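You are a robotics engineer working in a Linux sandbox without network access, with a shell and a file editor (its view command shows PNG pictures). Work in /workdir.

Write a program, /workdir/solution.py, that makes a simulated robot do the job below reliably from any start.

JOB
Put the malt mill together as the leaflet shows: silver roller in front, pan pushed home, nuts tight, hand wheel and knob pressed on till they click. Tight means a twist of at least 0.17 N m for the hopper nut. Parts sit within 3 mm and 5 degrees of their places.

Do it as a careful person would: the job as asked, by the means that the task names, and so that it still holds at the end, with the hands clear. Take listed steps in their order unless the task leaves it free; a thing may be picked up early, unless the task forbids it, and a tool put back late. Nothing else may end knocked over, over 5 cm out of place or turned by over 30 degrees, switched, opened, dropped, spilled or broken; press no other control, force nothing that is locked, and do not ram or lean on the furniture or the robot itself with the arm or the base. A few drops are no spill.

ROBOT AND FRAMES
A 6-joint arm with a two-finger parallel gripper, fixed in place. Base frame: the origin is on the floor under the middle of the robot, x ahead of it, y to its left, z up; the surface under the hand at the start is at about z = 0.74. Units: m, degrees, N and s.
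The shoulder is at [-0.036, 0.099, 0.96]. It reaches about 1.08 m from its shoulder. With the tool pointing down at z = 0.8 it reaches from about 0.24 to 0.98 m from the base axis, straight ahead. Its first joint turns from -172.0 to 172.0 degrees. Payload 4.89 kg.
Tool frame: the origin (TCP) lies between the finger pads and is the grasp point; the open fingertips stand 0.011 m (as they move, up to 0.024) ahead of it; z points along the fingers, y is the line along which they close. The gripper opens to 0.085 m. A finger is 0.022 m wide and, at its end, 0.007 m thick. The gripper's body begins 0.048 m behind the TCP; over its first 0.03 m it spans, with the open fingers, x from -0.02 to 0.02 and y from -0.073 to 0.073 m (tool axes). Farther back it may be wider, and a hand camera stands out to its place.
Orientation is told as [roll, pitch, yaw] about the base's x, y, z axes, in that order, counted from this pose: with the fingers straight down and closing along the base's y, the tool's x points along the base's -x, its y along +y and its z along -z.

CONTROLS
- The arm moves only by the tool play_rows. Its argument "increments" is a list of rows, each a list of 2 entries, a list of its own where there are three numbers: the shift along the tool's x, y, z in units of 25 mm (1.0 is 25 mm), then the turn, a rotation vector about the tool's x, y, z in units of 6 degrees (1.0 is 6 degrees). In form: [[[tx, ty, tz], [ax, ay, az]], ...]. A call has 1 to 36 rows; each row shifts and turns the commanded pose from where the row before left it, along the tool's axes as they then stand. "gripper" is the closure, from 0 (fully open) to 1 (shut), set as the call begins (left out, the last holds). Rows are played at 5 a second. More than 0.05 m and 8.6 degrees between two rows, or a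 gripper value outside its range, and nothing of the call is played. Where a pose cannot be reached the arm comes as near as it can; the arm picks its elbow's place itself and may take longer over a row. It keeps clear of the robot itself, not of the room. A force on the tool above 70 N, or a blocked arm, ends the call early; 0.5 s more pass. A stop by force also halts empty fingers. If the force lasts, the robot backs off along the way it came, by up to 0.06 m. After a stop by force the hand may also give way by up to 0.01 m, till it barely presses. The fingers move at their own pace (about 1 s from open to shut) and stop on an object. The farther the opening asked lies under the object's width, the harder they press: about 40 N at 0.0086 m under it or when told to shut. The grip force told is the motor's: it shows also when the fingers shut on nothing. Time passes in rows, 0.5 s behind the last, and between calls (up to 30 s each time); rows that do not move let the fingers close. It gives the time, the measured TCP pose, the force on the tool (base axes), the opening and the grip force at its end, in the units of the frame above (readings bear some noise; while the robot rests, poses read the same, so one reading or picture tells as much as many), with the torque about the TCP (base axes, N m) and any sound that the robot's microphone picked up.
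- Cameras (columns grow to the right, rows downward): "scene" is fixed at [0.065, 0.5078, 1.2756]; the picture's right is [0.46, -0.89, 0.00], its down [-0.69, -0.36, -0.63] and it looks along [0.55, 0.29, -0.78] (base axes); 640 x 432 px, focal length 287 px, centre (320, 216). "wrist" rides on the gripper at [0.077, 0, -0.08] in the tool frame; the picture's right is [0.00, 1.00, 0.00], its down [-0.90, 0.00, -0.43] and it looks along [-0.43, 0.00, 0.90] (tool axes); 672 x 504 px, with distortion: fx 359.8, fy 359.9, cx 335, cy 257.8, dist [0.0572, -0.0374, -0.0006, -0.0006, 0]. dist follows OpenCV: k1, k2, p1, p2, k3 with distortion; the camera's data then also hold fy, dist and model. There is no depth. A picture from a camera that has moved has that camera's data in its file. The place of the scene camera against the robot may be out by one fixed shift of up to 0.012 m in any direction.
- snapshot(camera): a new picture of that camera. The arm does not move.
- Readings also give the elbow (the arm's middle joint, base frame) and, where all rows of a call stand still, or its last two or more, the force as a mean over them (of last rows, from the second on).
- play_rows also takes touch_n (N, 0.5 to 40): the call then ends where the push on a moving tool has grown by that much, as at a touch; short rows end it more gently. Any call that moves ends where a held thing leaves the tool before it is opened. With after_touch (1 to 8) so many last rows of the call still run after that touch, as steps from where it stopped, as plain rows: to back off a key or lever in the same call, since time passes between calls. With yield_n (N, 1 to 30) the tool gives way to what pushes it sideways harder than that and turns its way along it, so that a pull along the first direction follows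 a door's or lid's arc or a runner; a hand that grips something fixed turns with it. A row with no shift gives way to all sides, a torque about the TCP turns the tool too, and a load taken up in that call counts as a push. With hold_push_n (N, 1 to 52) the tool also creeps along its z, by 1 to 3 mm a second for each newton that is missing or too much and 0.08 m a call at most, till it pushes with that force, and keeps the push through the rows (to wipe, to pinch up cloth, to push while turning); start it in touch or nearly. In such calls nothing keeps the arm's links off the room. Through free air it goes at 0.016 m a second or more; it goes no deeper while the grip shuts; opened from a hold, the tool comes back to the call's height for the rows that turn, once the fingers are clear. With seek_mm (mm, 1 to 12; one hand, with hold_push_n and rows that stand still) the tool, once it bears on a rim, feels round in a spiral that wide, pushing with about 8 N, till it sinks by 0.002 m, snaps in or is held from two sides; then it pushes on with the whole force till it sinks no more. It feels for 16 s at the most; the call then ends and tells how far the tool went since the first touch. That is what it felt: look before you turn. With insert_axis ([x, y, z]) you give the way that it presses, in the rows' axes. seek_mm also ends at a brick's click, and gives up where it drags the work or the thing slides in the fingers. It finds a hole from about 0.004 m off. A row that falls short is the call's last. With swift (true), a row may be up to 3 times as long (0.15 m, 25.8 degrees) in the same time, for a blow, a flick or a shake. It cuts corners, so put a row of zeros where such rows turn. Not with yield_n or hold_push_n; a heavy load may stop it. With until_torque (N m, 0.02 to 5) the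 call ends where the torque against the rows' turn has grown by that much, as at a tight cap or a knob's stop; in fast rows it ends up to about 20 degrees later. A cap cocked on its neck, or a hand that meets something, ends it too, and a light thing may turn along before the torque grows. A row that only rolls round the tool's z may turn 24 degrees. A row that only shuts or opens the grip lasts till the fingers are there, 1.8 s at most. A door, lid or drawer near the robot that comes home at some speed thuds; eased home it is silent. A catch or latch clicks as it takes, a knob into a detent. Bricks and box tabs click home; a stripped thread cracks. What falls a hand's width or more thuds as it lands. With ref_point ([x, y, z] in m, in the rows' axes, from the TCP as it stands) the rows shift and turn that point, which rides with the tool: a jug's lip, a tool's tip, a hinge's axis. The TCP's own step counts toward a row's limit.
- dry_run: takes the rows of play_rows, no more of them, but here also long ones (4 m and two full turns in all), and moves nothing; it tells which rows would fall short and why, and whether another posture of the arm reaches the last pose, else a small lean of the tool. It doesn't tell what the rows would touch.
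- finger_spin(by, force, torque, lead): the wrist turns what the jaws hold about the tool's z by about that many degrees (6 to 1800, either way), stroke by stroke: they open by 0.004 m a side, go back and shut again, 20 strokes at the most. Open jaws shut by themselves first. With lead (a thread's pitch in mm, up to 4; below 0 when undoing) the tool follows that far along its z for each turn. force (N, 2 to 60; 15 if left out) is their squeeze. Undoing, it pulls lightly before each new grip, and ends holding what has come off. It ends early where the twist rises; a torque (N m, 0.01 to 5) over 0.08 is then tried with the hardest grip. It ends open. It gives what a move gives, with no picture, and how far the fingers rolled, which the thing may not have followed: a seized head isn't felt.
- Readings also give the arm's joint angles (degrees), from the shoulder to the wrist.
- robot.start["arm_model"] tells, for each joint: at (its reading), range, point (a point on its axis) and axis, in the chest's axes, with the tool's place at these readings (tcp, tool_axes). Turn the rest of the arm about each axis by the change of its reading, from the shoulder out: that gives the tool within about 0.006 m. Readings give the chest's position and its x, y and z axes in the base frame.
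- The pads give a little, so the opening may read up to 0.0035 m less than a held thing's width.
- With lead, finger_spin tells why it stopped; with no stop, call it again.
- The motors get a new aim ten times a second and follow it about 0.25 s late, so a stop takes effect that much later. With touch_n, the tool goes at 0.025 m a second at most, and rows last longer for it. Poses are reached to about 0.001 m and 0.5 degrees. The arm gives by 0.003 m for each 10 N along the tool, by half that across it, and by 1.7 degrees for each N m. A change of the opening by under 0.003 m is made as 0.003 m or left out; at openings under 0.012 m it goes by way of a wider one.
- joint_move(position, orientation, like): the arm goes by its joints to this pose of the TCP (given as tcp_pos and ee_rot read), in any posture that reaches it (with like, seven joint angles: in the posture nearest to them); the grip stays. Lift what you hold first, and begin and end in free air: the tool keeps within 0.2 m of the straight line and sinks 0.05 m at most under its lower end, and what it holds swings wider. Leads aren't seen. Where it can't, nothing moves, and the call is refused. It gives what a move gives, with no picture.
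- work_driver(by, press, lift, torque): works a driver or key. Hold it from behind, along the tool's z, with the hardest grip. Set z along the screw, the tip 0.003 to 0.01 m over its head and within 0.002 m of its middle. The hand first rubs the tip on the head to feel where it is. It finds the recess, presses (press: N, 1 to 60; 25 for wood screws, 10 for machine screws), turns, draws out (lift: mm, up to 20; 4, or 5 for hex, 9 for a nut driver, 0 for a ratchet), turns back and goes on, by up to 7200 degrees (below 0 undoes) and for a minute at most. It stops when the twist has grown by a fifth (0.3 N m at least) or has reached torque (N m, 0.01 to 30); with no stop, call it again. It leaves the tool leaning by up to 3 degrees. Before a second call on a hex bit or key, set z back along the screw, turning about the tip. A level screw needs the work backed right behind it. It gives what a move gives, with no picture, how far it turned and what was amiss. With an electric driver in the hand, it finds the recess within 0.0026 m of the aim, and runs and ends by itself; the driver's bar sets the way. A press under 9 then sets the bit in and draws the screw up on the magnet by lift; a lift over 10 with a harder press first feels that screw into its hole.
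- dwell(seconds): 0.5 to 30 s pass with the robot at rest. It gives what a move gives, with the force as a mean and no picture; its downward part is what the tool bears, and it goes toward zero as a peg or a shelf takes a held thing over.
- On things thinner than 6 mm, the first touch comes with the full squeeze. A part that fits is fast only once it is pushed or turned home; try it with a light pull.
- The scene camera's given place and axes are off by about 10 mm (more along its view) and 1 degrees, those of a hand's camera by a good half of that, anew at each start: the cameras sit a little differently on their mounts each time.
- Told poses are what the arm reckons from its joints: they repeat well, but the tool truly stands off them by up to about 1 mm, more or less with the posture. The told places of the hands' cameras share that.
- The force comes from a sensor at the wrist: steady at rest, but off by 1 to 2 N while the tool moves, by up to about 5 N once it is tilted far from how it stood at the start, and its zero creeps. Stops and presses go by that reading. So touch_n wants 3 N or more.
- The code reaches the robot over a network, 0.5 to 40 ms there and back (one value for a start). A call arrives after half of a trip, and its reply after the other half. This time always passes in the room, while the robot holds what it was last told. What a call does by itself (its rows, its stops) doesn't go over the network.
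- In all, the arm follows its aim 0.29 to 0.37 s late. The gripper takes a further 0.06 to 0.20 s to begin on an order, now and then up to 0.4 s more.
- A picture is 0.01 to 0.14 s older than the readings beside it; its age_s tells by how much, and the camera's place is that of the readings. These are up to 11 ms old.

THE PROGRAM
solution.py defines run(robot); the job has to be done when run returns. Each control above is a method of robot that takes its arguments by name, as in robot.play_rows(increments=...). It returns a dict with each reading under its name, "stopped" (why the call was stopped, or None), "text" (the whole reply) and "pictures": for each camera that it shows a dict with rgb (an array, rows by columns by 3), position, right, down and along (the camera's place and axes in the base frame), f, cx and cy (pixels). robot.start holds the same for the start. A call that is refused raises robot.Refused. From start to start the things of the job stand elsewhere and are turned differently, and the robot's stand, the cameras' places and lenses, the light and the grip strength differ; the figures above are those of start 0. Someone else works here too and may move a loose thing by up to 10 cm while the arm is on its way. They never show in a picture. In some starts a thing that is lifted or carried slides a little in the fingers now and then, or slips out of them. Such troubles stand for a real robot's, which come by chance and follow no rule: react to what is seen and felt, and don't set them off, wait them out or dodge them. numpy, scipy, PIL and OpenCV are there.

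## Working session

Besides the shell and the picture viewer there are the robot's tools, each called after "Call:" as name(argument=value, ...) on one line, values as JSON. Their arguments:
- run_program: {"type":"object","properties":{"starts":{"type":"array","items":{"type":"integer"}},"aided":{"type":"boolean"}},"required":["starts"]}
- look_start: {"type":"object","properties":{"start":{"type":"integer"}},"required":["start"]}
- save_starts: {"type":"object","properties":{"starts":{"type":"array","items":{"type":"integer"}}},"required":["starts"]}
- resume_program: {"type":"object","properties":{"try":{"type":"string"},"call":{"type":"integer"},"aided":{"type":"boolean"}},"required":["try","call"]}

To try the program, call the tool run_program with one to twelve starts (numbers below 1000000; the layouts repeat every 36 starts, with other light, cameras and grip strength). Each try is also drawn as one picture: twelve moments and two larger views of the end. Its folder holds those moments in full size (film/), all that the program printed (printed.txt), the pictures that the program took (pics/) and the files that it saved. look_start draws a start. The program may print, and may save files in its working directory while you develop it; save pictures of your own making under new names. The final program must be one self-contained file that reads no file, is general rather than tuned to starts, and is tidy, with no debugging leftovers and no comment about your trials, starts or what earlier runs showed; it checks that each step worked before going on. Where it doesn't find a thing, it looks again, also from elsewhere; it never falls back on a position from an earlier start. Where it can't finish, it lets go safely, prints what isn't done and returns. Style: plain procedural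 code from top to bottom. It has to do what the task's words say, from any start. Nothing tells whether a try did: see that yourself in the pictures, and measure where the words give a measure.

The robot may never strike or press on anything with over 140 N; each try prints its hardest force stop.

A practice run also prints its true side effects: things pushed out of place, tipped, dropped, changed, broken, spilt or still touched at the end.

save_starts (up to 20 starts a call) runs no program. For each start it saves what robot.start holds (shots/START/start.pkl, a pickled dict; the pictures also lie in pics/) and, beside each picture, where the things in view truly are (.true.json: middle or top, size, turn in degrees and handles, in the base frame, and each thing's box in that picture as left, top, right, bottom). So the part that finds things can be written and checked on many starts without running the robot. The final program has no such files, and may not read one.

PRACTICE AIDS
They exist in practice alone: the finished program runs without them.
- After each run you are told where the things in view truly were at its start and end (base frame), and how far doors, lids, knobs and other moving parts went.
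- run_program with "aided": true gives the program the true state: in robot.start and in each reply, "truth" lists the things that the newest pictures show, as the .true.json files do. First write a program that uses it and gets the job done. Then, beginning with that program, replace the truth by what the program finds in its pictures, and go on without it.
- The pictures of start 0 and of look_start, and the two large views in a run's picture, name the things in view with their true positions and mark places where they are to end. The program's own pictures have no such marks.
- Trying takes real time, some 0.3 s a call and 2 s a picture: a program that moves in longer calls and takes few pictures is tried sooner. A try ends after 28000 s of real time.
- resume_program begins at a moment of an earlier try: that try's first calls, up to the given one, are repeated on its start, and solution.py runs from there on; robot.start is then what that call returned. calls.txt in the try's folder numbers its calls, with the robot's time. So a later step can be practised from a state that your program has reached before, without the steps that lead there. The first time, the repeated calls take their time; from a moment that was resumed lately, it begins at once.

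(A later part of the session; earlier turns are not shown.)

Call:
run_program(starts=[25066,606022,518991,223654,275677,220797,316482,534941,222407,671472,832616,251024])

```text
start 25066: the program ran to its end; ended at 1081 s after 548 calls; force stops 0; side effects: none; picture: runs/064_start25066/film.png
truly, at the start (base frame, m): mill frame middle [0.607, 0.517, 0.808], turned -118.0 degrees; grist pan middle [0.346, 0.572, 0.761], turned -47.0 degrees; drive roller middle [0.787, 0.367, 0.762], turned -141.0 degrees; idle roller middle [0.836, 0.436, 0.762], turned -141.0 degrees; bearing keeper middle [0.476, 0.346, 0.755], turned -140.0 degrees; bearing keeper middle [0.644, 0.306, 0.755], turned -16.0 degrees; malt hopper middle [0.471, 0.709, 0.777], turned 89.0 degrees; finger guard middle [0.244, 0.623, 0.751], turned 167.0 degrees; hopper lid middle [0.165, 0.901, 0.753], turned -52.0 degrees; hopper nut middle [0.416, 0.474, 0.752], turned -82.0 degrees; hopper nut middle [0.448, 0.414, 0.752], turned 88.0 degrees; hand wheel middle [0.744, 0.236, 0.76], turned 112.0 degrees; roller knob middle [0.307, 0.804, 0.753], turned 168.0 degrees
truly, at the end (base frame, m): mill frame middle [0.568, 0.477, 0.808], turned -46.0 degrees; grist pan middle [0.557, 0.467, 0.773], turned -46.0 degrees; drive roller middle [0.563, 0.459, 0.825], turned 44.0 degrees; idle roller middle [0.572, 0.496, 0.825], turned -136.0 degrees; bearing keeper middle [0.524, 0.524, 0.846], turned -47.0 degrees; bearing keeper middle [0.612, 0.432, 0.846], turned -46.0 degrees; malt hopper middle [0.568, 0.478, 0.898], turned 134.0 degrees; hopper lid middle [0.568, 0.478, 0.942], turned -46.0 degrees; hopper nut middle [0.524, 0.524, 0.877], turned 158.0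 degrees; hopper nut middle [0.612, 0.431, 0.877], turned 150.0 degrees; hand wheel middle [0.628, 0.391, 0.825], turned 45.0 degrees; roller knob middle [0.512, 0.559, 0.825], turned 43.0 degrees
The mill is assembled.

start 606022: the program ran to its end; ended at 1127 s after 551 calls; force stops 0; side effects: none; picture: runs/064_start606022/film.png
truly, at the start (base frame, m): mill frame middle [0.557, 0.623, 0.808], turned -8.0 degrees; grist pan middle [0.329, 0.59, 0.761], turned -44.0 degrees; drive roller middle [0.772, 0.412, 0.762], turned -150.0 degrees; idle roller middle [0.832, 0.472, 0.762], turned -150.0 degrees; bearing keeper middle [0.492, 0.303, 0.755], turned -123.0 degrees; bearing keeper middle [0.628, 0.404, 0.755], turned 171.0 degrees; malt hopper middle [0.447, 0.82, 0.777], turned -40.0 degrees; finger guard middle [0.38, 0.722, 0.751], turned 80.0 degrees; hopper lid middle [0.168, 0.9, 0.753], turned 94.0 degrees; hopper nut middle [0.431, 0.455, 0.752], turned -165.0 degrees; hopper nut middle [0.459, 0.388, 0.752], turned 111.0 degrees; hand wheel middle [0.643, 0.285, 0.76], turned 150.0 degrees; roller knob middle [0.208, 0.675, 0.753], turned -31.0 degrees
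truly, at the end (base frame, m): mill frame middle [0.517, 0.543, 0.808], turned -40.0 degrees; grist pan middle [0.507, 0.532, 0.773], turned -40.0 degrees; drive roller middle [0.514, 0.524, 0.825], turned 50.0 degrees; idle roller middle [0.52, 0.563, 0.825], turned 50.0 degrees; bearing keeper middle [0.469, 0.584, 0.846], turned -40.0 degrees; bearing keeper middle [0.566, 0.502, 0.846], turned 140.0 degrees; malt hopper middle [0.517, 0.543, 0.898], turned -40.0 degrees; hopper lid middle [0.517, 0.543, 0.942], turned -40.0 degrees; hopper nut middle [0.566, 0.502, 0.877], turned -92.0 degrees; hopper nut middle [0.468, 0.585, 0.877], turned 14.0 degrees; hand wheel middle [0.586, 0.464, 0.825], turned -134.0 degrees; roller knob middle [0.454, 0.619, 0.825], turned -130.0 degrees
The mill is assembled.

start 518991: the program ran to its end; ended at 993 s after 496 calls; force stops 0; side effects: none; picture: runs/064_start518991/film.png
truly, at the start (base frame, m): mill frame middle [0.454, 0.622, 0.808], turned -40.0 degrees; grist pan middle [0.24, 0.627, 0.761], turned -54.0 degrees; drive roller middle [0.603, 0.403, 0.762], turned -118.0 degrees; idle roller middle [0.621, 0.486, 0.762], turned -118.0 degrees; bearing keeper middle [0.385, 0.316, 0.755], turned -117.0 degrees; bearing keeper middle [0.299, 0.518, 0.755], turned 61.0 degrees; malt hopper middle [0.326, 0.776, 0.777], turned 148.0 degrees; finger guard middle [0.168, 0.724, 0.751], turned -160.0 degrees; hopper lid middle [-0.051, 0.805, 0.753], turned -121.0 degrees; hopper nut middle [0.256, 0.443, 0.752], turned 155.0 degrees; hopper nut middle [0.314, 0.377, 0.752], turned 78.0 degrees; hand wheel middle [0.554, 0.283, 0.76], turned -42.0 degrees; roller knob middle [0.117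, 0.805, 0.753], turned 165.0 degrees; roller rest middle [0.612, 0.444, 0.745], turned -28.0 degrees
truly, at the end (base frame, m): mill frame middle [0.454, 0.622, 0.808], turned -39.0 degrees; grist pan middle [0.444, 0.611, 0.773], turned -39.0 degrees; drive roller middle [0.452, 0.603, 0.825], turned 51.0 degrees; idle roller middle [0.456, 0.641, 0.825], turned -129.0 degrees; bearing keeper middle [0.504, 0.582, 0.846], turned -39.0 degrees; bearing keeper middle [0.404, 0.663, 0.846], turned 141.0 degrees; malt hopper middle [0.454, 0.622, 0.898], turned 140.0 degrees; hopper lid middle [0.454, 0.622, 0.942], turned 140.0 degrees; hopper nut middle [0.503, 0.582, 0.877], turned -145.0 degrees; hopper nut middle [0.404, 0.663, 0.877], turned -35.0 degrees; hand wheel middle [0.524, 0.544, 0.825], turned 52.0 degrees; roller knob middle [0.389, 0.696, 0.825], turned 51.0 degrees
The mill is assembled.

start 223654: the program ran to its end; ended at 3314 s after 1173 calls; force stops 0; side effects: mm nut1 on the floor; picture: runs/064_start223654/film.png
truly, at the start (base frame, m): mill frame middle [0.549, 0.566, 0.808], turned -36.0 degrees; grist pan middle [0.424, 0.656, 0.761], turned -32.0 degrees; drive roller middle [0.747, 0.436, 0.762], turned -130.0 degrees; idle roller middle [0.781, 0.514, 0.762], turned -130.0 degrees; bearing keeper middle [0.461, 0.379, 0.755], turned 158.0 degrees; bearing keeper middle [0.619, 0.196, 0.755], turned -169.0 degrees; malt hopper middle [0.571, 0.789, 0.777], turned -22.0 degrees; finger guard middle [0.413, 0.918, 0.751], turned 30.0 degrees; hopper lid middle [0.217, 0.801, 0.753], turned 156.0 degrees; hopper nut middle [0.385, 0.549, 0.752], turned 123.0 degrees; hopper nut middle [0.356,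 0.506, 0.752], turned 128.0 degrees; hand wheel middle [0.648, 0.295, 0.76], turned -54.0 degrees; roller knob middle [0.354, 0.755, 0.753], turned 124.0 degrees
truly, at the end (base frame, m): mill frame middle [0.549, 0.566, 0.808], turned -36.0 degrees; grist pan middle [0.54, 0.554, 0.773], turned -36.0 degrees; drive roller middle [0.549, 0.546, 0.825], turned 54.0 degrees; idle roller middle [0.549, 0.586, 0.825], turned -126.0 degrees; bearing keeper middle [0.497, 0.604, 0.846], turned 144.0 degrees; bearing keeper middle [0.6, 0.528, 0.846], turned -36.0 degrees; malt hopper middle [0.55, 0.566, 0.898], turned -36.0 degrees; finger guard middle [0.413, 0.918, 0.751], turned 30.0 degrees; hopper lid middle [0.217, 0.801, 0.753], turned 156.0 degrees; hopper nut middle [0.497, 0.604, 0.877], turned 44.0 degrees; hand wheel middle [0.648, 0.295, 0.76], turned -54.0 degrees; roller knob middle [0.354, 0.755, 0.753], turned 124.0 degrees
Attempt 1 with the nut: the nut is not between the fingers.
Attempt 1 with the nut: the arm was stopped on its way: stopped in row 20: the held thing left the tool; the commanded pose is now the measured one.
Attempt 2 with the nut: the fingers met something on their way to the nut.
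Attempt 3 with the nut: the hand cannot get at the nut.
Attempt 4 with the nut: the nut was not found.
Attempt 5 with the nut: the nut is not between the fingers.
Attempt 6 with the nut: the hand cannot get at the nut.
Attempt 7 with the nut: the fingers missed the nut.
Attempt 8 with the nut: the hand cannot get at the nut.
Attempt 9 with the nut: the hand cannot get at the nut.
Attempt 10 with the nut: the fingers met something on their way to the nut.
Attempt 11 with the nut: the fingers met something on their way to the nut.
Attempt 12 with the nut: the hand cannot get at the nut.
Stopped: no attempt with the nut worked.
Not fitted: nut, guard, lid, knob, hand wheel.

start 275677: the program ran to its end; ended at 1266 s after 599 calls; force stops 0; side effects: none; picture: runs/064_start275677/film.png
truly, at the start (base frame, m): mill frame middle [0.579, 0.592, 0.808], turned 0.0 degrees; grist pan middle [0.36, 0.634, 0.761], turned -57.0 degrees; drive roller middle [0.728, 0.404, 0.762], turned -157.0 degrees; idle roller middle [0.793, 0.457, 0.762], turned -157.0 degrees; bearing keeper middle [0.506, 0.364, 0.755], turned 105.0 degrees; bearing keeper middle [0.752, 0.204, 0.755], turned 78.0 degrees; malt hopper middle [0.454, 0.93, 0.777], turned 172.0 degrees; finger guard middle [0.218, 0.74, 0.751], turned 62.0 degrees; hopper lid middle [0.309, 0.846, 0.753], turned -54.0 degrees; hopper nut middle [0.452, 0.518, 0.752], turned -10.0 degrees; hopper nut middle [0.379, 0.446, 0.752], turned 137.0 degrees; hand wheel middle [0.679, 0.282, 0.76], turned 162.0 degrees; roller knob middle [0.376, 0.795, 0.753], turned 162.0 degrees
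truly, at the end (base frame, m): mill frame middle [0.579, 0.552, 0.808], turned -43.0 degrees; grist pan middle [0.569, 0.541, 0.773], turned -43.0 degrees; drive roller middle [0.575, 0.533, 0.825], turned 47.0 degrees; idle roller middle [0.583, 0.571, 0.825], turned -133.0 degrees; bearing keeper middle [0.533, 0.597, 0.846], turned 137.0 degrees; bearing keeper middle [0.625, 0.509, 0.846], turned 137.0 degrees; malt hopper middle [0.58, 0.553, 0.898], turned 137.0 degrees; hopper lid middle [0.579, 0.554, 0.942], turned -43.0 degrees; hopper nut middle [0.626, 0.508, 0.877], turned 57.0 degrees; hopper nut middle [0.533, 0.596, 0.877], turned 20.0 degrees; hand wheel middle [0.644, 0.469, 0.825], turned -135.0 degrees; roller knob middle [0.52, 0.631, 0.825], turned 47.0 degrees
Attempt 1 with the lid: the arm was stopped on its way: stopped in row 20: the held thing left the tool; the commanded pose is now the measured one.
The mill is assembled.

start 220797: the program ran to its end; ended at 1020 s after 520 calls; force stops 0; side effects: none; picture: runs/064_start220797/film.png
truly, at the start (base frame, m): mill frame middle [0.39, 0.537, 0.808], turned -86.0 degrees; grist pan middle [0.145, 0.611, 0.761], turned -20.0 degrees; drive roller middle [0.543, 0.355, 0.762], turned -150.0 degrees; idle roller middle [0.602, 0.416, 0.762], turned -150.0 degrees; bearing keeper middle [0.379, 0.326, 0.755], turned 83.0 degrees; bearing keeper middle [0.639, 0.257, 0.755], turned 139.0 degrees; malt hopper middle [0.235, 0.734, 0.777], turned -54.0 degrees; finger guard middle [-0.076, 0.779, 0.751], turned -171.0 degrees; hopper lid middle [0.14, 0.863, 0.753], turned -53.0 degrees; hopper nut middle [0.249, 0.386, 0.752], turned 116.0 degrees;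 hopper nut middle [0.309, 0.372, 0.752], turned -30.0 degrees; hand wheel middle [0.471, 0.229, 0.76], turned -92.0 degrees; roller knob middle [0.047, 0.728, 0.753], turned 130.0 degrees
truly, at the end (base frame, m): mill frame middle [0.391, 0.536, 0.808], turned -32.0 degrees; grist pan middle [0.384, 0.522, 0.773], turned -32.0 degrees; drive roller middle [0.392, 0.516, 0.825], turned 58.0 degrees; bearing keeper middle [0.337, 0.57, 0.846], turned 148.0 degrees; bearing keeper middle [0.445, 0.502, 0.846], turned 148.0 degrees; malt hopper middle [0.391, 0.536, 0.898], turned -32.0 degrees; hopper lid middle [0.391, 0.536, 0.942], turned -32.0 degrees; hopper nut middle [0.337, 0.569, 0.877], turned 14.0 degrees; hopper nut middle [0.445, 0.502, 0.877], turned 43.0 degrees; hand wheel middle [0.471, 0.467, 0.825], turned -122.0 degrees; roller knob middle [0.317, 0.601, 0.825], turned 58.0 degrees; roller rest middle [0.572, 0.386, 0.745], turned -59.0 degrees
The mill is assembled.

start 316482: the program ran to its end; ended at 1010 s after 512 calls; force stops 0; side effects: none; picture: runs/064_start316482/film.png
truly, at the start (base frame, m): mill frame middle [0.376, 0.587, 0.808], turned 82.0 degrees; grist pan middle [0.155, 0.535, 0.761], turned -55.0 degrees; drive roller middle [0.556, 0.303, 0.762], turned -135.0 degrees; idle roller middle [0.597, 0.377, 0.762], turned -135.0 degrees; bearing keeper middle [0.489, 0.474, 0.755], turned -38.0 degrees; bearing keeper middle [0.371, 0.35, 0.755], turned -36.0 degrees; malt hopper middle [0.229, 0.765, 0.777], turned 175.0 degrees; finger guard middle [0.096, 0.63, 0.751], turned -33.0 degrees; hopper lid middle [-0.059, 0.781, 0.753], turned -156.0 degrees; hopper nut middle [0.212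, 0.409, 0.752], turned 101.0 degrees; hopper nut middle [0.288, 0.472, 0.752], turned 159.0 degrees; hand wheel middle [0.49, 0.224, 0.76], turned 87.0 degrees; roller knob middle [0.109, 0.883, 0.753], turned 100.0 degrees
truly, at the end (base frame, m): mill frame middle [0.377, 0.587, 0.808], turned -28.0 degrees; grist pan middle [0.37, 0.574, 0.773], turned -28.0 degrees; drive roller middle [0.379, 0.568, 0.825], turned 62.0 degrees; idle roller middle [0.375, 0.607, 0.825], turned -118.0 degrees; bearing keeper middle [0.434, 0.557, 0.846], turned -28.0 degrees; bearing keeper middle [0.321, 0.618, 0.846], turned -28.0 degrees; malt hopper middle [0.377, 0.588, 0.898], turned 152.0 degrees; hopper lid middle [0.378, 0.588, 0.942], turned 152.0 degrees; hopper nut middle [0.321, 0.618, 0.877], turned -18.0 degrees; hopper nut middle [0.433, 0.557, 0.877], turned -138.0 degrees; hand wheel middle [0.461, 0.524, 0.825], turned -119.0 degrees; roller knob middle [0.299, 0.648, 0.825], turned -118.0 degrees
The mill is assembled.

start 534941: the program ran to its end; ended at 1118 s after 564 calls; force stops 0; side effects: none; picture: runs/064_start534941/film.png
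truly, at the start (base frame, m): mill frame middle [0.475, 0.533, 0.808], turned -117.0 degrees; grist pan middle [0.225, 0.551, 0.761], turned -50.0 degrees; drive roller middle [0.648, 0.308, 0.762], turned -113.0 degrees; idle roller middle [0.659, 0.392, 0.762], turned -113.0 degrees; bearing keeper middle [0.296, 0.409, 0.755], turned -140.0 degrees; bearing keeper middle [0.455, 0.341, 0.755], turned 168.0 degrees; malt hopper middle [0.307, 0.712, 0.777], turned -106.0 degrees; finger guard middle [0.069, 0.661, 0.751], turned 169.0 degrees; hopper lid middle [0.05, 0.803, 0.753], turned 101.0 degrees; hopper nut middle [0.364, 0.598, 0.752], turned 56.0 degrees; hopper nut middle [0.339, 0.475, 0.752], turned 28.0 degrees; hand wheel middle [0.533, 0.227, 0.76], turned -11.0 degrees; roller knob middle [0.185, 0.644, 0.753], turned 107.0 degrees; roller rest middle [0.653, 0.35, 0.745], turned -23.0 degrees
truly, at the end (base frame, m): mill frame middle [0.475, 0.534, 0.808], turned -38.0 degrees; grist pan middle [0.466, 0.521, 0.773], turned -38.0 degrees; drive roller middle [0.473, 0.514, 0.825], turned 52.0 degrees; idle roller middle [0.477, 0.553, 0.825], turned -128.0 degrees; bearing keeper middle [0.426, 0.573, 0.846], turned 142.0 degrees; bearing keeper middle [0.525, 0.494, 0.846], turned 142.0 degrees; malt hopper middle [0.475, 0.534, 0.898], turned -38.0 degrees; hopper lid middle [0.475, 0.534, 0.942], turned -38.0 degrees; hopper nut middle [0.425, 0.573, 0.877], turned -5.0 degrees; hopper nut middle [0.525, 0.494, 0.877], turned 84.0 degrees; hand wheel middle [0.547, 0.456, 0.825], turned 60.0 degrees; roller knob middle [0.409, 0.607, 0.825], turned 52.0 degrees
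The mill is assembled.

start 222407: the program ran to its end; ended at 1125 s after 547 calls; force stops 0; side effects: none; picture: runs/064_start222407/film.png
truly, at the start (base frame, m): mill frame middle [0.493, 0.631, 0.808], turned -54.0 degrees; grist pan middle [0.244, 0.587, 0.761], turned -31.0 degrees; drive roller middle [0.632, 0.384, 0.762], turned -128.0 degrees; idle roller middle [0.664, 0.463, 0.762], turned -128.0 degrees; bearing keeper middle [0.485, 0.445, 0.755], turned -61.0 degrees; bearing keeper middle [0.414, 0.357, 0.755], turned 167.0 degrees; malt hopper middle [0.308, 0.801, 0.777], turned 178.0 degrees; finger guard middle [0.058, 0.844, 0.751], turned 115.0 degrees; hopper lid middle [0.114, 0.703, 0.753], turned 35.0 degrees; hopper nut middle [0.413, 0.487, 0.752], turned 118.0 degrees; hopper nut middle [0.316, 0.447, 0.752], turned -25.0 degrees; hand wheel middle [0.56, 0.275, 0.76], turned 100.0 degrees; roller knob middle [0.22, 0.699, 0.753], turned -76.0 degrees; roller rest middle [0.648, 0.423, 0.745], turned -38.0 degrees
truly, at the end (base frame, m): mill frame middle [0.42, 0.612, 0.808], turned -35.0 degrees; grist pan middle [0.411, 0.6, 0.773], turned -35.0 degrees; drive roller middle [0.419, 0.593, 0.825], turned 55.0 degrees; idle roller middle [0.421, 0.632, 0.825], turned -125.0 degrees; bearing keeper middle [0.472, 0.575, 0.846], turned -35.0 degrees; bearing keeper middle [0.368, 0.65, 0.846], turned 145.0 degrees; malt hopper middle [0.42, 0.613, 0.898], turned 145.0 degrees; hopper lid middle [0.42, 0.613, 0.942], turned -36.0 degrees; hopper nut middle [0.472, 0.576, 0.877], turned -167.0 degrees; hopper nut middle [0.368, 0.649, 0.877], turned -134.0 degrees; hand wheel middle [0.496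, 0.539, 0.825], turned 55.0 degrees; roller knob middle [0.35, 0.682, 0.825], turned 55.0 degrees
Attempt 1 with the frame: the arm was stopped on its way: stopped in row 13: the held thing left the tool; the commanded pose is now the measured one.
Attempt 1 with the pan: the arm was stopped on its way: stopped in row 6: the held thing left the tool; the commanded pose is now the measured one.
The mill is assembled.

start 671472: the program ran to its end; ended at 1194 s after 593 calls; force stops 0; side effects: none; picture: runs/064_start671472/film.png
truly, at the start (base frame, m): mill frame middle [0.434, 0.632, 0.808], turned 132.0 degrees; grist pan middle [0.172, 0.571, 0.761], turned -66.0 degrees; drive roller middle [0.59, 0.418, 0.762], turned -161.0 degrees; idle roller middle [0.661, 0.466, 0.762], turned -161.0 degrees; bearing keeper middle [0.409, 0.417, 0.755], turned -35.0 degrees; bearing keeper middle [0.45, 0.372, 0.755], turned 142.0 degrees; malt hopper middle [0.312, 0.882, 0.777], turned -107.0 degrees; finger guard middle [0.085, 0.678, 0.751], turned 65.0 degrees; hopper lid middle [0.029, 0.952, 0.753], turned -166.0 degrees; hopper nut middle [0.244, 0.493, 0.752], turned 148.0 degrees; hopper nut middle [0.314, 0.597, 0.752], turned -80.0 degrees; hand wheel middle [0.494, 0.232, 0.76], turned 112.0 degrees; roller knob middle [0.167, 0.801, 0.753], turned -26.0 degrees
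truly, at the end (base frame, m): mill frame middle [0.458, 0.57, 0.808], turned -34.0 degrees; grist pan middle [0.449, 0.558, 0.773], turned -34.0 degrees; drive roller middle [0.457, 0.55, 0.825], turned 56.0 degrees; idle roller middle [0.459, 0.589, 0.825], turned -124.0 degrees; bearing keeper middle [0.511, 0.534, 0.846], turned -34.0 degrees; bearing keeper middle [0.406, 0.606, 0.846], turned 146.0 degrees; malt hopper middle [0.459, 0.569, 0.898], turned -34.0 degrees; hopper lid middle [0.458, 0.569, 0.942], turned 145.0 degrees; hopper nut middle [0.405, 0.606, 0.877], turned 29.0 degrees; hopper nut middle [0.511, 0.534, 0.877], turned -7.0 degrees; hand wheel middle [0.535, 0.498, 0.825], turned 59.0 degrees; roller knob middle [0.387, 0.638, 0.825], turned 56.0 degrees
The mill is assembled.

start 832616: the program ran to its end; ended at 1068 s after 521 calls; force stops 0; side effects: none; picture: runs/064_start832616/film.png
truly, at the start (base frame, m): mill frame middle [0.489, 0.54, 0.808], turned 51.0 degrees; grist pan middle [0.244, 0.533, 0.761], turned -50.0 degrees; drive roller middle [0.687, 0.344, 0.762], turned -117.0 degrees; idle roller middle [0.704, 0.427, 0.762], turned -117.0 degrees; bearing keeper middle [0.432, 0.282, 0.755], turned 174.0 degrees; bearing keeper middle [0.482, 0.337, 0.755], turned -147.0 degrees; malt hopper middle [0.413, 0.866, 0.777], turned 81.0 degrees; finger guard middle [0.151, 0.606, 0.751], turned 96.0 degrees; hopper lid middle [0.218, 0.769, 0.753], turned -119.0 degrees; hopper nut middle [0.348, 0.47, 0.752], turned 169.0 degrees; hopper nut middle [0.36, 0.399, 0.752], turned 80.0 degrees; hand wheel middle [0.674, 0.193, 0.76], turned -43.0 degrees; roller knob middle [0.142, 0.891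, 0.753], turned -32.0 degrees; roller rest middle [0.696, 0.385, 0.745], turned -27.0 degrees
truly, at the end (base frame, m): mill frame middle [0.49, 0.54, 0.808], turned -39.0 degrees; grist pan middle [0.481, 0.528, 0.773], turned -39.0 degrees; drive roller middle [0.488, 0.52, 0.825], turned 52.0 degrees; idle roller middle [0.492, 0.559, 0.825], turned -129.0 degrees; bearing keeper middle [0.441, 0.58, 0.846], turned 141.0 degrees; bearing keeper middle [0.541, 0.501, 0.846], turned -39.0 degrees; malt hopper middle [0.49, 0.54, 0.898], turned -39.0 degrees; hopper lid middle [0.49, 0.54, 0.942], turned 142.0 degrees; hopper nut middle [0.44, 0.58, 0.877], turned 47.0 degrees; hopper nut middle [0.54, 0.5, 0.877], turned 156.0 degrees; hand wheel middle [0.562, 0.462, 0.825], turned 52.0 degrees; roller knob middle [0.424, 0.613, 0.825], turned -129.0 degrees
The mill is assembled.

start 251024: the program ran to its end; ended at 1185 s after 572 calls; force stops 0; side effects: none; picture: runs/064_start251024/film.png
truly, at the start (base frame, m): mill frame middle [0.603, 0.59, 0.808], turned -52.0 degrees; grist pan middle [0.323, 0.591, 0.761], turned -166.0 degrees; drive roller middle [0.752, 0.357, 0.762], turned -116.0 degrees; idle roller middle [0.766, 0.441, 0.762], turned -116.0 degrees; bearing keeper middle [0.46, 0.546, 0.755], turned -49.0 degrees; bearing keeper middle [0.735, 0.226, 0.755], turned -21.0 degrees; malt hopper middle [0.476, 0.907, 0.777], turned -148.0 degrees; finger guard middle [0.466, 0.698, 0.751], turned -145.0 degrees; hopper lid middle [0.236, 0.872, 0.753], turned -109.0 degrees; hopper nut middle [0.395, 0.663, 0.752], turned 113.0 degrees; hopper nut middle [0.557, 0.454, 0.752], turned -111.0 degrees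; hand wheel middle [0.618, 0.242, 0.76], turned -114.0 degrees; roller knob middle [0.348, 0.729, 0.753], turned 137.0 degrees
truly, at the end (base frame, m): mill frame middle [0.602, 0.571, 0.808], turned -44.0 degrees; grist pan middle [0.592, 0.56, 0.773], turned -44.0 degrees; drive roller middle [0.599, 0.551, 0.825], turned 46.0 degrees; idle roller middle [0.606, 0.59, 0.825], turned -134.0 degrees; bearing keeper middle [0.556, 0.616, 0.846], turned -44.0 degrees; bearing keeper middle [0.649, 0.527, 0.846], turned -44.0 degrees; malt hopper middle [0.602, 0.571, 0.898], turned 136.0 degrees; hopper lid middle [0.602, 0.571, 0.942], turned 137.0 degrees; hopper nut middle [0.556, 0.615, 0.877], turned -3.0 degrees; hopper nut middle [0.649, 0.526, 0.877], turned -30.0 degrees; hand wheel middle [0.666, 0.487, 0.825], turned -135.0 degrees; roller knob middle [0.544, 0.65, 0.825], turned 46.0 degrees
Attempt 1 with the keeper: the arm was stopped on its way: stopped in row 11: the held thing left the tool; the commanded pose is now the measured one.
Attempt 1 with the keeper: the arm was stopped on its way: stopped in row 9: the held thing left the tool; the commanded pose is now the measured one.
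The mill is assembled.
```

View /workdir/runs/064_start223654/film.png

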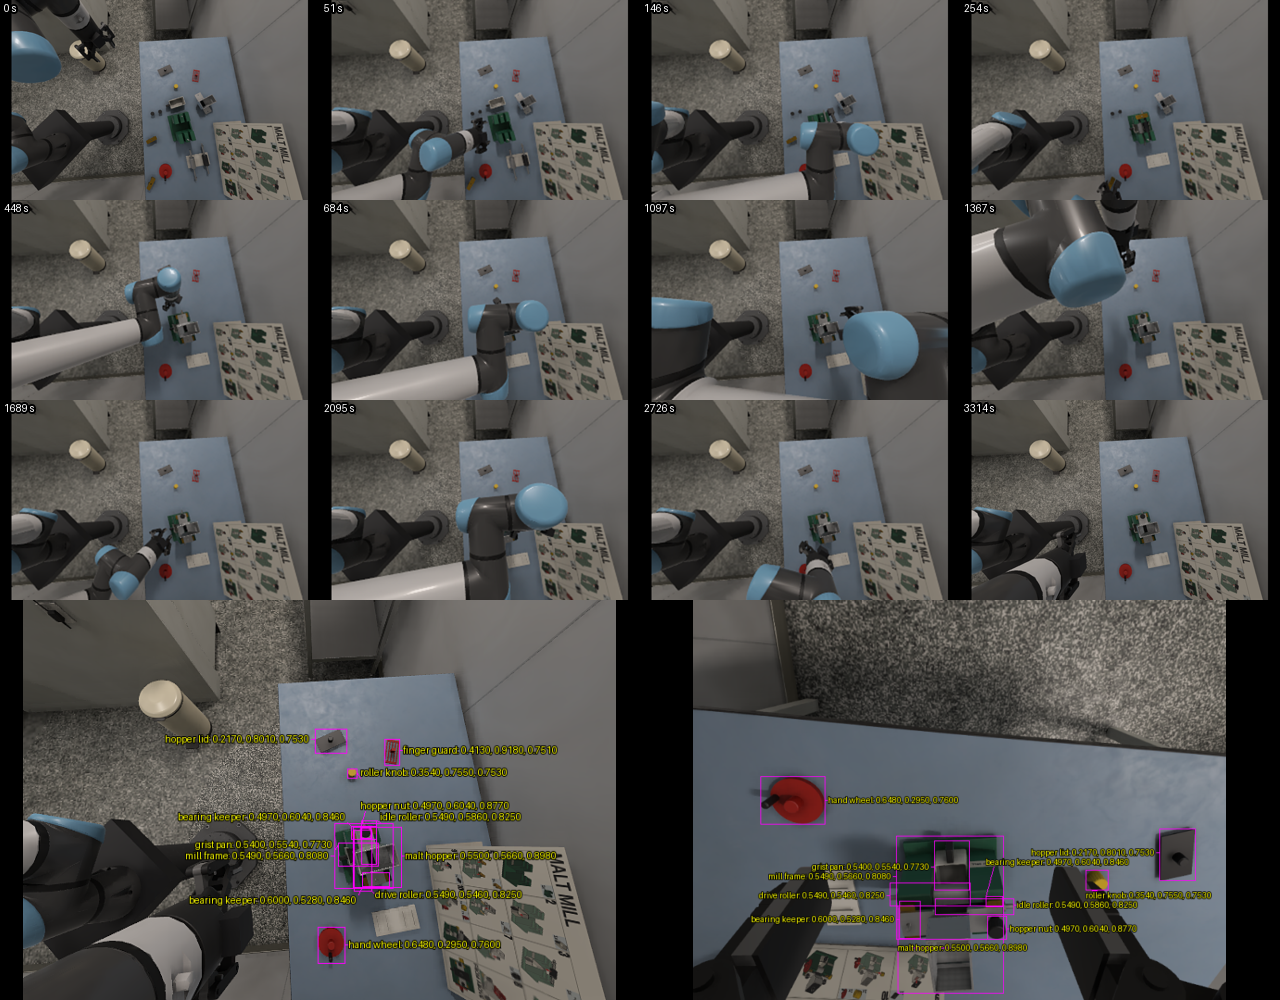

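```bash
cd /workdir; ls runs/064_start223654 | head; grep -n -i 'left the tool\|thud\|stopped' runs/064_start223654/calls.txt | cut -c1-220 | head -60; sed -n 1,3p runs/064_start223654/calls.txt | cut -c1-300
```

```text
calls.txt
film
film.png
pics
printed.txt
solution.py
1 1.3 s play_rows
2 5.2 s play_rows
3 5.2 s snapshot
```

```bash
cd /workdir; awk '$2>440 && $2<1150' runs/064_start223654/calls.txt | awk '{printf "%s:%s:%s  ", $1,$2,substr($4,1,6)}' | fold -w 200; echo; cat dev/pics.py; ls runs/064_start223654/pics | wc -l
```

```text
192:447.6:play_r  193:447.7:snapsh  194:452.2:play_r  195:452.2:snapsh  196:456.5:play_r  197:456.5:snapsh  198:464.1:play_r  199:464.1:snapsh  200:466.0:play_r  201:467.0:play_r  202:468.1:play_r  20
3:469.1:play_r  204:471.8:play_r  205:471.8:snapsh  206:473.1:play_r  207:474.9:play_r  208:474.9:snapsh  209:479.8:play_r  210:479.8:snapsh  211:481.1:play_r  212:484.8:play_r  213:486.4:play_r  214:
487.4:play_r  215:488.5:play_r  216:489.5:play_r  217:490.6:play_r  218:491.8:play_r  219:493.8:play_r  220:496.0:play_r  221:497.8:play_r  222:499.7:play_r  223:501.5:play_r  224:503.6:play_r  225:50
5.6:play_r  226:507.4:play_r  227:509.5:play_r  228:511.5:play_r  229:513.5:play_r  230:515.3:play_r  231:517.4:play_r  232:519.2:play_r  233:521.1:play_r  234:522.9:play_r  235:525.0:play_r  236:527.
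0:play_r  237:529.0:play_r  238:530.9:play_r  239:532.7:play_r  240:534.6:play_r  241:536.8:play_r  242:538.7:play_r  243:540.5:play_r  244:542.5:play_r  245:544.6:play_r  246:546.4:play_r  247:548.4:
play_r  248:550.2:play_r  249:552.3:play_r  250:554.1:play_r  251:556.1:play_r  252:558.0:play_r  253:560.0:play_r  254:561.9:play_r  255:563.7:play_r  256:565.6:play_r  257:567.6:play_r  258:569.5:pl
ay_r  259:571.5:play_r  260:573.4:play_r  261:575.4:play_r  262:577.4:play_r  263:579.5:play_r  264:581.3:play_r  265:583.4:play_r  266:585.2:play_r  267:587.3:play_r  268:589.1:play_r  269:591.1:play
_r  270:593.2:play_r  271:595.4:play_r  272:597.3:play_r  273:599.3:play_r  274:601.4:play_r  275:603.2:play_r  276:605.0:play_r  277:607.1:play_r  278:609.1:play_r  279:611.2:play_r  280:613.0:play_r
  281:615.2:play_r  282:617.0:play_r  283:619.1:play_r  284:621.1:play_r  285:623.0:play_r  286:624.8:play_r  287:626.8:play_r  288:628.7:play_r  289:630.5:play_r  290:632.4:play_r  291:634.2:play_r  
292:636.1:play_r  293:638.1:play_r  294:640.1:play_r  295:642.2:play_r  296:644.0:play_r  297:646.0:play_r  298:647.8:play_r  299:649.9:play_r  300:651.7:play_r  301:653.9:play_r  302:655.7:play_r  30
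3:657.7:play_r  304:659.6:play_r  305:661.1:play_r  306:662.6:play_r  307:663.4:play_r  308:664.3:play_r  309:665.1:play_r  310:666.0:play_r  311:667.2:play_r  312:668.1:play_r  313:668.9:play_r  314:
669.7:play_r  315:670.6:play_r  316:671.4:play_r  317:672.3:play_r  318:673.1:play_r  319:674.0:play_r  320:674.8:play_r  321:675.6:play_r  322:676.5:play_r  323:678.2:play_r  324:679.1:play_r  325:68
0.1:play_r  326:680.9:play_r  327:681.8:play_r  328:684.5:play_r  329:685.3:play_r  330:686.2:play_r  331:687.0:play_r  332:687.9:play_r  333:689.1:play_r  334:689.9:play_r  335:690.8:play_r  336:691.
6:play_r  337:692.5:play_r  338:693.3:play_r  339:694.1:play_r  340:695.9:play_r  341:696.7:play_r  342:697.6:play_r  343:698.4:play_r  344:700.3:play_r  345:701.2:play_r  346:702.0:play_r  347:703.7:
play_r  348:703.7:snapsh  349:708.9:play_r  350:709.0:snapsh  351:710.9:play_r  352:711.9:play_r  353:713.0:play_r  354:715.6:play_r  355:715.6:snapsh  356:716.9:play_r  357:718.8:play_r  358:718.8:sn
apsh  359:725.8:play_r  360:729.2:play_r  361:733.3:play_r  362:735.2:play_r  363:735.2:snapsh  364:738.6:play_r  365:738.6:snapsh  366:742.1:play_r  367:742.1:snapsh  368:745.4:play_r  369:745.5:snap
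sh  370:767.2:play_r  371:767.2:snapsh  372:770.6:play_r  373:770.6:snapsh  374:773.9:play_r  375:773.9:snapsh  376:782.4:play_r  377:782.4:snapsh  378:787.3:play_r  379:787.3:snapsh  380:791.9:play_r
  381:791.9:snapsh  382:802.3:play_r  383:802.3:snapsh  384:807.4:play_r  385:807.4:snapsh  386:810.7:play_r  387:810.8:snapsh  388:817.3:play_r  389:817.3:snapsh  390:820.6:play_r  391:820.6:snapsh  
392:823.7:play_r  393:823.7:snapsh  394:827.3:play_r  395:827.4:snapsh  396:831.3:play_r  397:831.3:snapsh  398:835.3:play_r  399:835.3:snapsh  400:838.9:play_r  401:838.9:snapsh  402:842.5:play_r  40
3:842.5:snapsh  404:846.0:play_r  405:846.0:snapsh  406:873.2:play_r  407:873.2:snapsh  408:877.2:play_r  409:877.2:snapsh  410:880.5:play_r  411:880.5:snapsh  412:884.7:play_r  413:884.7:snapsh  414:
892.9:play_r  415:892.9:snapsh  416:898.5:play_r  417:898.5:snapsh  418:903.5:play_r  419:903.5:snapsh  420:912.9:play_r  421:912.9:snapsh  422:917.0:play_r  423:917.1:snapsh  424:922.0:play_r  425:92
2.0:snapsh  426:929.2:play_r  427:929.2:snapsh  428:932.4:play_r  429:932.4:snapsh  430:935.5:play_r  431:935.5:snapsh  432:939.2:play_r  433:939.2:snapsh  434:943.1:play_r  435:943.2:snapsh  436:947.
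1:play_r  437:947.1:snapsh  438:950.8:play_r  439:950.8:snapsh  440:954.5:play_r  441:954.5:snapsh  442:957.9:play_r  443:958.0:snapsh  444:985.2:play_r  445:985.2:snapsh  446:989.1:play_r  447:989.1:
snapsh  448:993.9:play_r  449:993.9:snapsh  450:998.6:play_r  451:998.6:snapsh  452:1006.3:play_r  453:1006.4:snapsh  454:1009.1:play_r  455:1009.1:snapsh  456:1013.6:play_r  457:1013.7:snapsh  458:10
23.1:play_r  459:1023.1:snapsh  460:1026.5:play_r  461:1026.5:snapsh  462:1029.3:play_r  463:1029.3:snapsh  464:1039.9:play_r  465:1040.0:snapsh  466:1042.5:play_r  467:1043.5:play_r  468:1044.6:play_
r  469:1045.8:play_r  470:1047.0:play_r  471:1048.0:play_r  472:1051.5:play_r  473:1055.1:play_r  474:1056.7:play_r  475:1056.7:snapsh  476:1060.1:play_r  477:1060.2:snapsh  478:1063.7:play_r  479:106
3.7:snapsh  480:1067.0:play_r  481:1067.0:snapsh  482:1093.3:play_r  483:1093.3:snapsh  484:1096.6:play_r  485:1096.6:snapsh  486:1099.9:play_r  487:1100.0:snapsh  488:1109.6:play_r  489:1109.6:snapsh
  490:1114.6:play_r  491:1114.6:snapsh  492:1118.8:play_r  493:1118.8:snapsh  494:1127.0:play_r  495:1127.0:snapsh  496:1131.6:play_r  497:1131.6:snapsh  498:1136.6:play_r  499:1136.6:snapsh  500:1144
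.6:play_r  501:1144.6:snapsh  502:1147.9:play_r  503:1147.9:snapsh  
import cv2, numpy as np, sys, glob
run=sys.argv[1]; cols=int(sys.argv[2]); w=int(sys.argv[3]); ks=list(map(int,sys.argv[4:]))
calls=[int(l.split()[0]) for l in open('runs/%s/calls.txt'%run) if 'snapshot' in l]
files=dict(zip(calls,sorted(glob.glob('runs/%s/pics/*_wrist.png'%run))[1:]))
ims=[]
for k in ks:
    im=cv2.resize(cv2.imread(files[k]),(w,w*3//4),interpolation=cv2.INTER_AREA); im=np.clip(im*1.2,0,255).astype(np.uint8)
    cv2.putText(im,str(k),(5,20),0,.7,(0,255,255),2); ims.append(im)
while len(ims)%cols: ims.append(ims[0]*0)
cv2.imwrite('dev/v.png',np.vstack([np.hstack(ims[i:i+cols]) for i in range(0,len(ims),cols)]))
914
```

```bash
cd /workdir; cat dev/src/52_stray.py dev/src/80_mount.py
```

```text
# ---------------------------------------------------------------- things that lie any way up

GRID = 48
HEIGHTS = np.arange(0.01, 0.24, 0.012)


def lookalikes(thing):
    """Model and pose of those solids of the other things that share a colour with a thing."""
    colours = ['mixed'] + [body.colour for body in thing.model.solids]
    return [(SimpleNamespace(solids=[body for body in other.solids if body.colour in colours]), pose)
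            for other, pose in in_the_way(thing)]


def stray_spots(thing, views, centre, reach):
    """The middles of the patches in a thing's main colour that no other thing accounts for."""
    chart = make_chart(views, centre, reach, HEIGHTS, lookalikes(thing))
    cells, width = chart.cells, np.median(thing.model.size)
    match = chart.colours[..., COLOURS.index(thing.model.solids[0].colour)] ** 2 * np.minimum(chart.witnesses / 2, 1)
    match = ndimage.gaussian_filter(match, 0.3 * width / np.array([0.012, CELL, CELL]), mode='nearest')
    beside_mill = np.linalg.norm(cells - now.frame.pose[:3, 3], axis=2) > 0.12
    match[(HEIGHTS > width / 2 + 0.02)[:, None, None] & beside_mill] = 0
    spots, least = [], max(0.3 * match.max(), 0.04)
    while len(spots) < 6 and match.max() > least:
        index, row, column = np.unravel_index(match.argmax(), match.shape)
        spots.append(cells[row, column] + HEIGHTS[index] * EZ)
        LOG('      stray', thing.name, _r(spots[-1] / MM, 0), '%.2f' % match.max())
        for layer, z in zip(match, HEIGHTS):
            layer[np.linalg.norm(cells + z * EZ - spots[-1], axis=2) < 0.03 + max(thing.model.size) / 2] = 0
    return spots


def patch_round(view, thing, spot):
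    """A coarse window of a view round a spot: where it shows a thing's colours, and where it counts."""
    colours = colour_maps(view, lookalikes(thing))
    half = (np.linalg.norm(thing.model.size) / 2 + 0.015) * view.focal[0] / np.linalg.norm(view.pose[:3, 3] - spot)
    corner, cell = project(view, spot[None])[0] - half, 2 * half / GRID
    pixels = (corner + (np.mgrid[:GRID, :GRID].T + 0.5) * cell).astype(np.float32)
    window = cv2.remap(cv2.GaussianBlur(colours, (0, 0), 0.3 * cell), pixels, None, cv2.INTER_NEAREST)
    return SimpleNamespace(view=view, corner=corner, cell=cell, counts=0.3 + 0.7 * window[..., -1].ravel(),
                           shows=window[..., np.unique(thing.model.colour)].sum(axis=2).ravel())


def cover(patches, thing, poses):
    """How well a thing at each of the poses covers the patches' colours and nothing else."""
    placed = thing.model.skin @ poses[:, :3, :3].transpose(0, 2, 1) + poses[:, None, :3, 3]
    both, either = 0.0, 1e-6
    for patch in patches:
        cells = ((project(patch.view, placed.reshape(-1, 3)) - patch.corner) / patch.cell).astype(int)
        covered = np.zeros((len(poses), GRID * GRID), np.float32)
        np.put_along_axis(covered, (cells.clip(0, GRID - 1) @ (1, GRID)).reshape(len(poses), -1), 1, axis=1)
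        both += covered @ patch.shows
        either += covered @ (patch.counts - patch.shows) + patch.shows.sum()
    return both / either


def above_table(thing, poses):
    poses[:, 2, 3] = np.maximum(poses[:, 2, 3], now.table - (poses[:, 2, :3] @ thing.model.corners.T).min(axis=1))
    return poses


def best_cover(patches, thing, pose, scales):
    """Improve a pose's cover by trying others round it, nearer and nearer."""
    for scale in scales:
        spread = scale * np.repeat([0.08 * max(thing.model.size), 12], 3)
        poses = above_table(thing, np.vstack([[pose], scattered(thing, pose, spread, 40)]))
        pose = poses[cover(patches, thing, poses).argmax()]
    return pose


def covering_poses(patches, thing, spot):
    """Poses, turned in all ways, at which a thing covers its colours round a spot."""
    for _ in range(2):
        poses = above_table(thing, scattered(thing, shift(*spot - thing.model.middle), (0, 0, 0, 180, 180, 180), 1200))
        scores = cover(patches, thing, poses)
        spot = apply(best_cover(patches, thing, poses[scores.argmax()], (1.5, 1, 1, 0.5)), thing.model.middle)
    found = []
    while scores.max() > 0 and len(found) < 16:
        found.append(best_cover(patches, thing, poses[scores.argmax()], (0.8, 0.6, 0.4, 0.3, 0.2, 0.1)))
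        scores[turned_apart(thing, poses, poses[scores.argmax()]) < 30] = 0
    return found


def can_rest(thing, pose):
    """Whether a thing at a pose bears on something, and sinks neither into the table nor into the mill."""
    spheres, others = part_spheres(thing.model, pose), [other for other in now.things if other is not thing]
    fixed = [other for other in others if other.on_mill is not None or other.name == 'leaflet']
    height = spheres[:, 2].min() - now.table
    return min(height, distance_to(fixed, spheres)) > -4 * MM and min(height, distance_to(others, spheres)) < 5 * MM


def pose_in(views, thing, spot, guesses=()):
    """The pose that suits the views best, among some guesses and all turns round a spot, and its merit."""
    patches = [patch_round(view, thing, spot) for view in views]

    def merit(found):
        pose, share = found
        if not can_rest(thing, pose) or is_other_roller(views, thing, pose):
            return 0.0
        shown = sum(len(visible_edges(view, thing.model, pose, in_the_way(thing))[0]) for view in views)
        return share * min(shown / 50, 1) + 0.5 * cover(patches, thing, pose[None])[0]

    fits = [fit(views, thing.model, pose, ANYHOW, (10, 7, 5, 3, 2), in_the_way(thing))
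            for pose in list(guesses) + covering_poses(patches, thing, spot)]
    if not fits:
        return None, 0.0
    best = max(fits, key=merit)
    best = max(best, fit_widely(views, thing, turned_right(views, thing, best[0]), ANYHOW), key=merit)
    best = fit(views, thing.model, turned_right(views, thing, best[0]), ANYHOW, (3, 2), in_the_way(thing))
    pose = best[0]
    LOG('      poses', thing.name, _r(sorted(map(merit, fits), reverse=True)[:5], 2), '%.2f' % merit(best), _r(apply(inverse(now.frame.pose) @ pose, thing.model.middle) / MM, 0), 'share %.2f' % best[1], 'tilt %.0f' % angle_between(pose[:3, 2], EZ))
    level = levelled(thing, pose)
    if displacement(thing, pose, level) < 3 * MM and turned_apart(thing, [level], pose)[0] < 20:
        pose = fit(views, thing.model, level, ON_TABLE, (3, 2), in_the_way(thing))[0]
    return pose, merit(best)


# ---------------------------------------------------------------- fitting the parts

HOVER = {'black roller': 42, 'silver roller': 42, 'keeper': 30, 'hopper': 22, 'guard': 40, 'lid': 14}
FASTENED = 'nut', 'knob', 'hand wheel'
THREAD, STROKE = 6.0, 25
# Twists in N m: the aim, and what will do where the fingers slide round the nut before that.
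TIGHT, TIGHT_ENOUGH = 0.3, 0.22


def guide_for(part):
    """What a part is lined up with."""
    return named('hopper' if part.name in ('guard', 'lid') else 'frame')


def line_up(seat, offset):
    """Bring the held part to an offset (mm) from its seat, looking at it and at the mill."""
    travel(now.frame.pose @ at(*offset) @ seat @ inverse(now.in_hand))
    for _ in range(3):
        view = look()
        if not check_mill([view], guide_for(now.held)):
            raise Failed('the mill is not where it was')
        check_hold(view)
        goal = now.frame.pose @ at(*offset) @ seat @ inverse(now.in_hand)
        correction = gap(goal, now.tool)[0]
        settle(goal)
        if correction < 5 * MM:
            break


def way_to_seat(seat):
    """What the held part lacks of its seat, in mm along the frame's axes."""
    held = inverse(now.frame.pose) @ now.tool @ now.in_hand
    return (apply(seat, now.held.model.middle) - apply(held, now.held.model.middle)) / MM


def feed(way, step=1.0, force=8):
    """Shift the tool by millimetres along the frame's axes until it presses on something."""
    through = feel(now.frame.pose[:3, :3] @ np.array(way) * MM, step * MM, force)
    if now.held is not None and fingers_empty():
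        raise Failed('the %s slipped out of the fingers' % now.held.name)
    return through


def seek(direction):
    """Let a part that bears on a rim feel round for its way in, along a direction of the frame."""
    axis = now.aim[:3, :3].T @ now.frame.pose[:3, :3] @ direction
    play([], rest=2, seek_mm=3, hold_push_n=10, insert_axis=axis.tolist())
    now.aim = now.tool


def clicked():
    """Whether the last thing heard was the click of a push fit."""
    return now.heard.endswith('snap')


def back_out(way):
    """Draw the held part back by millimetres along the frame's axes; one that is stuck is let go."""
    if not feed(way, 2, 16):
        name = now.held.name
        release()
        raise Failed('the %s is stuck on the mill' % name)


def insert(seat, direction, hover, short=0.0, force=12):
    """Bring the held part along a direction of the frame to its seat, or to so many mm short of it."""
    now.heard = ''
    for _ in range(3):
        line_up(seat, -hover * direction)
        for seeking in False, True:
            if seeking:
                seek(direction)
            feed(direction * (way_to_seat(seat) @ direction - short + 3), force=force)
            LOG('way', _r(way_to_seat(seat)))
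            if clicked() or way_to_seat(seat) @ direction < short + (2.2 if seeking else 1.5):
                return
        back_out(direction * (way_to_seat(seat) @ direction - hover))
    raise Failed('the %s does not go on to its seat' % now.held.name)


def slide_in_pan(seat):
    """Lower the pan between the cheeks, just short of the back wall, and push it home."""
    for _ in range(3):
        line_up(seat, (0, -12, 112))
        if feed((0, 0, -80), 4, 12):
            feed((0, 0, -38))
        LOG('way', _r(way_to_seat(seat)))
        if way_to_seat(seat)[2] > -6:
            feed((0, 17, 0), force=9)
            LOG('way', _r(way_to_seat(seat)))
            if way_to_seat(seat)[1] < 3:
                return
        back_out((0, way_to_seat(seat)[1] - 12, 0))
        back_out((0, 0, way_to_seat(seat)[2] + 112))
    raise Failed('the pan does not go home')


def press_on(seat):
    """Press the knob or the hand wheel on to its shaft till it clicks."""
    inward = -seat[:3, 2]
    insert(seat, inward, 22, force=10)
    for force in 13, 17:
        if not clicked():
            feed(7 * inward, 0.7, force)
    if not clicked():
        back_out(-22 * inward)
        raise Failed('the %s does not click' % now.held.name)


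def twist_felt(poses):
    """The twist about the tool's axis at the end of a move."""
    play(poses)
    return -now.torque @ now.tool[:3, 2]


def wrench(start):
    """One slow stroke with a firm grip, ending once the nut is tight; gives the twist that it came to."""
    zero, twists, most = np.mean([twist_felt([start]) for _ in range(4)]), [0.0, 0.0], 0.0
    set_fingers(0)
    for angle in range(3, 2 * STROKE, 3):
        twists.append(twist_felt([start @ turn(EZ, angle)]) - zero)
        most = max(most, np.mean(twists[-3:]))
        if most >= TIGHT:
            break
    LOG('twists', _r(twists, 2))
    return most


def screw_down(seat):
    """Set a nut on its stud, run it down in strokes that clear the hopper, and tighten it."""
    insert(seat, -EZ, 20, THREAD, force=5)
    loose, light, snug, twists = closure(ajar(now.grasp)), closure(now.grasp.width - 4), False, []
    set_fingers(ajar(now.grasp))
    settle(now.frame.pose @ at(z=THREAD - 1) @ seat @ inverse(now.grasp.pose @ now.in_hand) @ now.grasp.pose)
    start, end = now.aim @ turn(EZ, -STROKE), now.aim @ turn(EZ, STROKE)
    for _ in range(75):
        play([now.aim] + line(now.aim, start, angle=12.5), gripper=loose)
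        if not snug:
            snug = not play([start] + line(start, end, angle=12.5), gripper=light, until_torque=0.15)
            continue
        twists.append(wrench(start))
        snug = twists[-1] > 0.06
        if twists[-1] >= TIGHT or sum(felt > TIGHT_ENOUGH for felt in twists) == 3:
            set_fingers(ajar(now.grasp))
            move(start @ turn(EZ, STROKE))
            return
    release()
    raise Failed('the nut does not come tight')


def is_seated(part):
    """Whether pictures show a part on its seat; where the first leaves doubt, it looks from other sides.

    A part that has clicked or come tight is known to be home, and only has to be seen to be there.
    """
    views = [look()]
    check_mill(views, guide_for(part))
    pose, share = fit(views, part.model, part.pose, ON_SEAT, (4, 3, 2), in_the_way(part))
    LOG('seated', part.name, _m(part.pose, pose, part), '%.2f' % share)
    if share > 0.7 and displacement(part, pose, part.pose) < 2 * MM:
        return True
    views += views_round(apply(part.pose, part.model.middle), 0.25)
    check_mill(views, guide_for(part))
    pose, share = fit(views, part.model, part.pose, ON_SEAT, (4, 3, 2), in_the_way(part))
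    other, other_share = fit_widely(views, part, pose, ANYHOW)
    LOG('examined', part.name, len(views), _m(part.pose, pose, part), '%.2f' % share, _m(part.pose, other, part), '%.2f' % other_share)
    pose, share = (other, other_share) if other_share > share + 0.05 else (pose, share)
    return share > 0.35 and displacement(part, pose, part.pose) < (10 if part.name in FASTENED else 3) * MM


def mount_part(part):
    seat = fetch(part)
    if part.name == 'pan':
        slide_in_pan(seat)
    elif part.name == 'nut':
        screw_down(seat)
    elif part.name in HOVER:
        insert(seat, -EZ, HOVER[part.name])
    else:
        press_on(seat)
    release()
    part.on_mill, part.pose = seat, now.frame.pose @ seat
    if not is_seated(part):
        part.on_mill = None
        raise Failed('the %s is not on its seat' % part.name)


# ---------------------------------------------------------------- the job

ATTEMPTS = 12


def persist(step, thing):
    """Do a step; after a mishap, free the hand, find the mill and the thing again and try anew."""
    now.mishaps, now.tried = [], []
    for attempt in range(ATTEMPTS):
        try:
            if attempt:
                clear_hand()
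                find_mill()
            if thing.pose is None or (attempt and thing is not now.frame):
                search(thing)
            return step(thing)
        except Failed as trouble:
            now.mishaps, now.tried = now.mishaps + now.tried, []
            print('Attempt %d with the %s: %s.' % (attempt + 1, thing.name, trouble))
            LOG('TROUBLE', thing.name, _r(apply(inverse(now.frame.pose), now.tool[:3, 3]) / MM, 0), str(trouble).replace('the arm was stopped on its way: stopped', ''))
    raise Failed('no attempt with the %s worked' % thing.name)


def check_lid():
    """The lid lies loose; if it has not stayed on while the last parts were fitted, put it on again."""
    lid = named('lid')
    look_at(apply(lid.pose, lid.model.middle), 0.22, 0, 65)
    if not is_seated(lid):
        lid.on_mill = None
        search(lid)
        persist(mount_part, lid)


def withdraw():
    """Leave the hand empty, open and well above the table."""
    try:
        if now.held is not None or now.tool[2, 3] < now.table + 0.1:
            clear_hand()
        ahead = now.tool if now.frame.pose is None else now.frame.pose
        travel(polar(outward(ahead[:3, 3])[0], 0.48, now.table + 0.36) @ FINGERS_DOWN)
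        set_fingers(FULL_OPENING)
    except (Failed, now.robot.Refused) as trouble:
        print('The hand stays where it is: %s.' % trouble)


def run(robot):
    now.robot, now.heard, now.held, now.views, now.chance = robot, '', None, [], np.random.default_rng(0)
    now.table, now.tint, now.outline, now.room, now.mount, now.zoom = TABLE_HEIGHT, None, None, None, np.eye(4), 1.0
    now.frame, now.parts, now.rest = mill_frame(), mill_parts(), new_thing('rest', rest_model(), HALF_TURNS)
    now.things = [now.frame] + now.parts + [now.rest, new_thing('leaflet', leaflet_model())]
    read(robot.start)
    now.aim = now.tool
    try:
        survey()
        persist(face_frame, now.frame)
        for part in now.parts:
            persist(mount_part, part)
        check_lid()
        print('The mill is assembled.')
    except (Failed, robot.Refused) as trouble:
        print('Stopped: %s.' % trouble)
        print('Not fitted: %s.' % ', '.join(part.name for part in now.parts if part.on_mill is None))
    withdraw()
```

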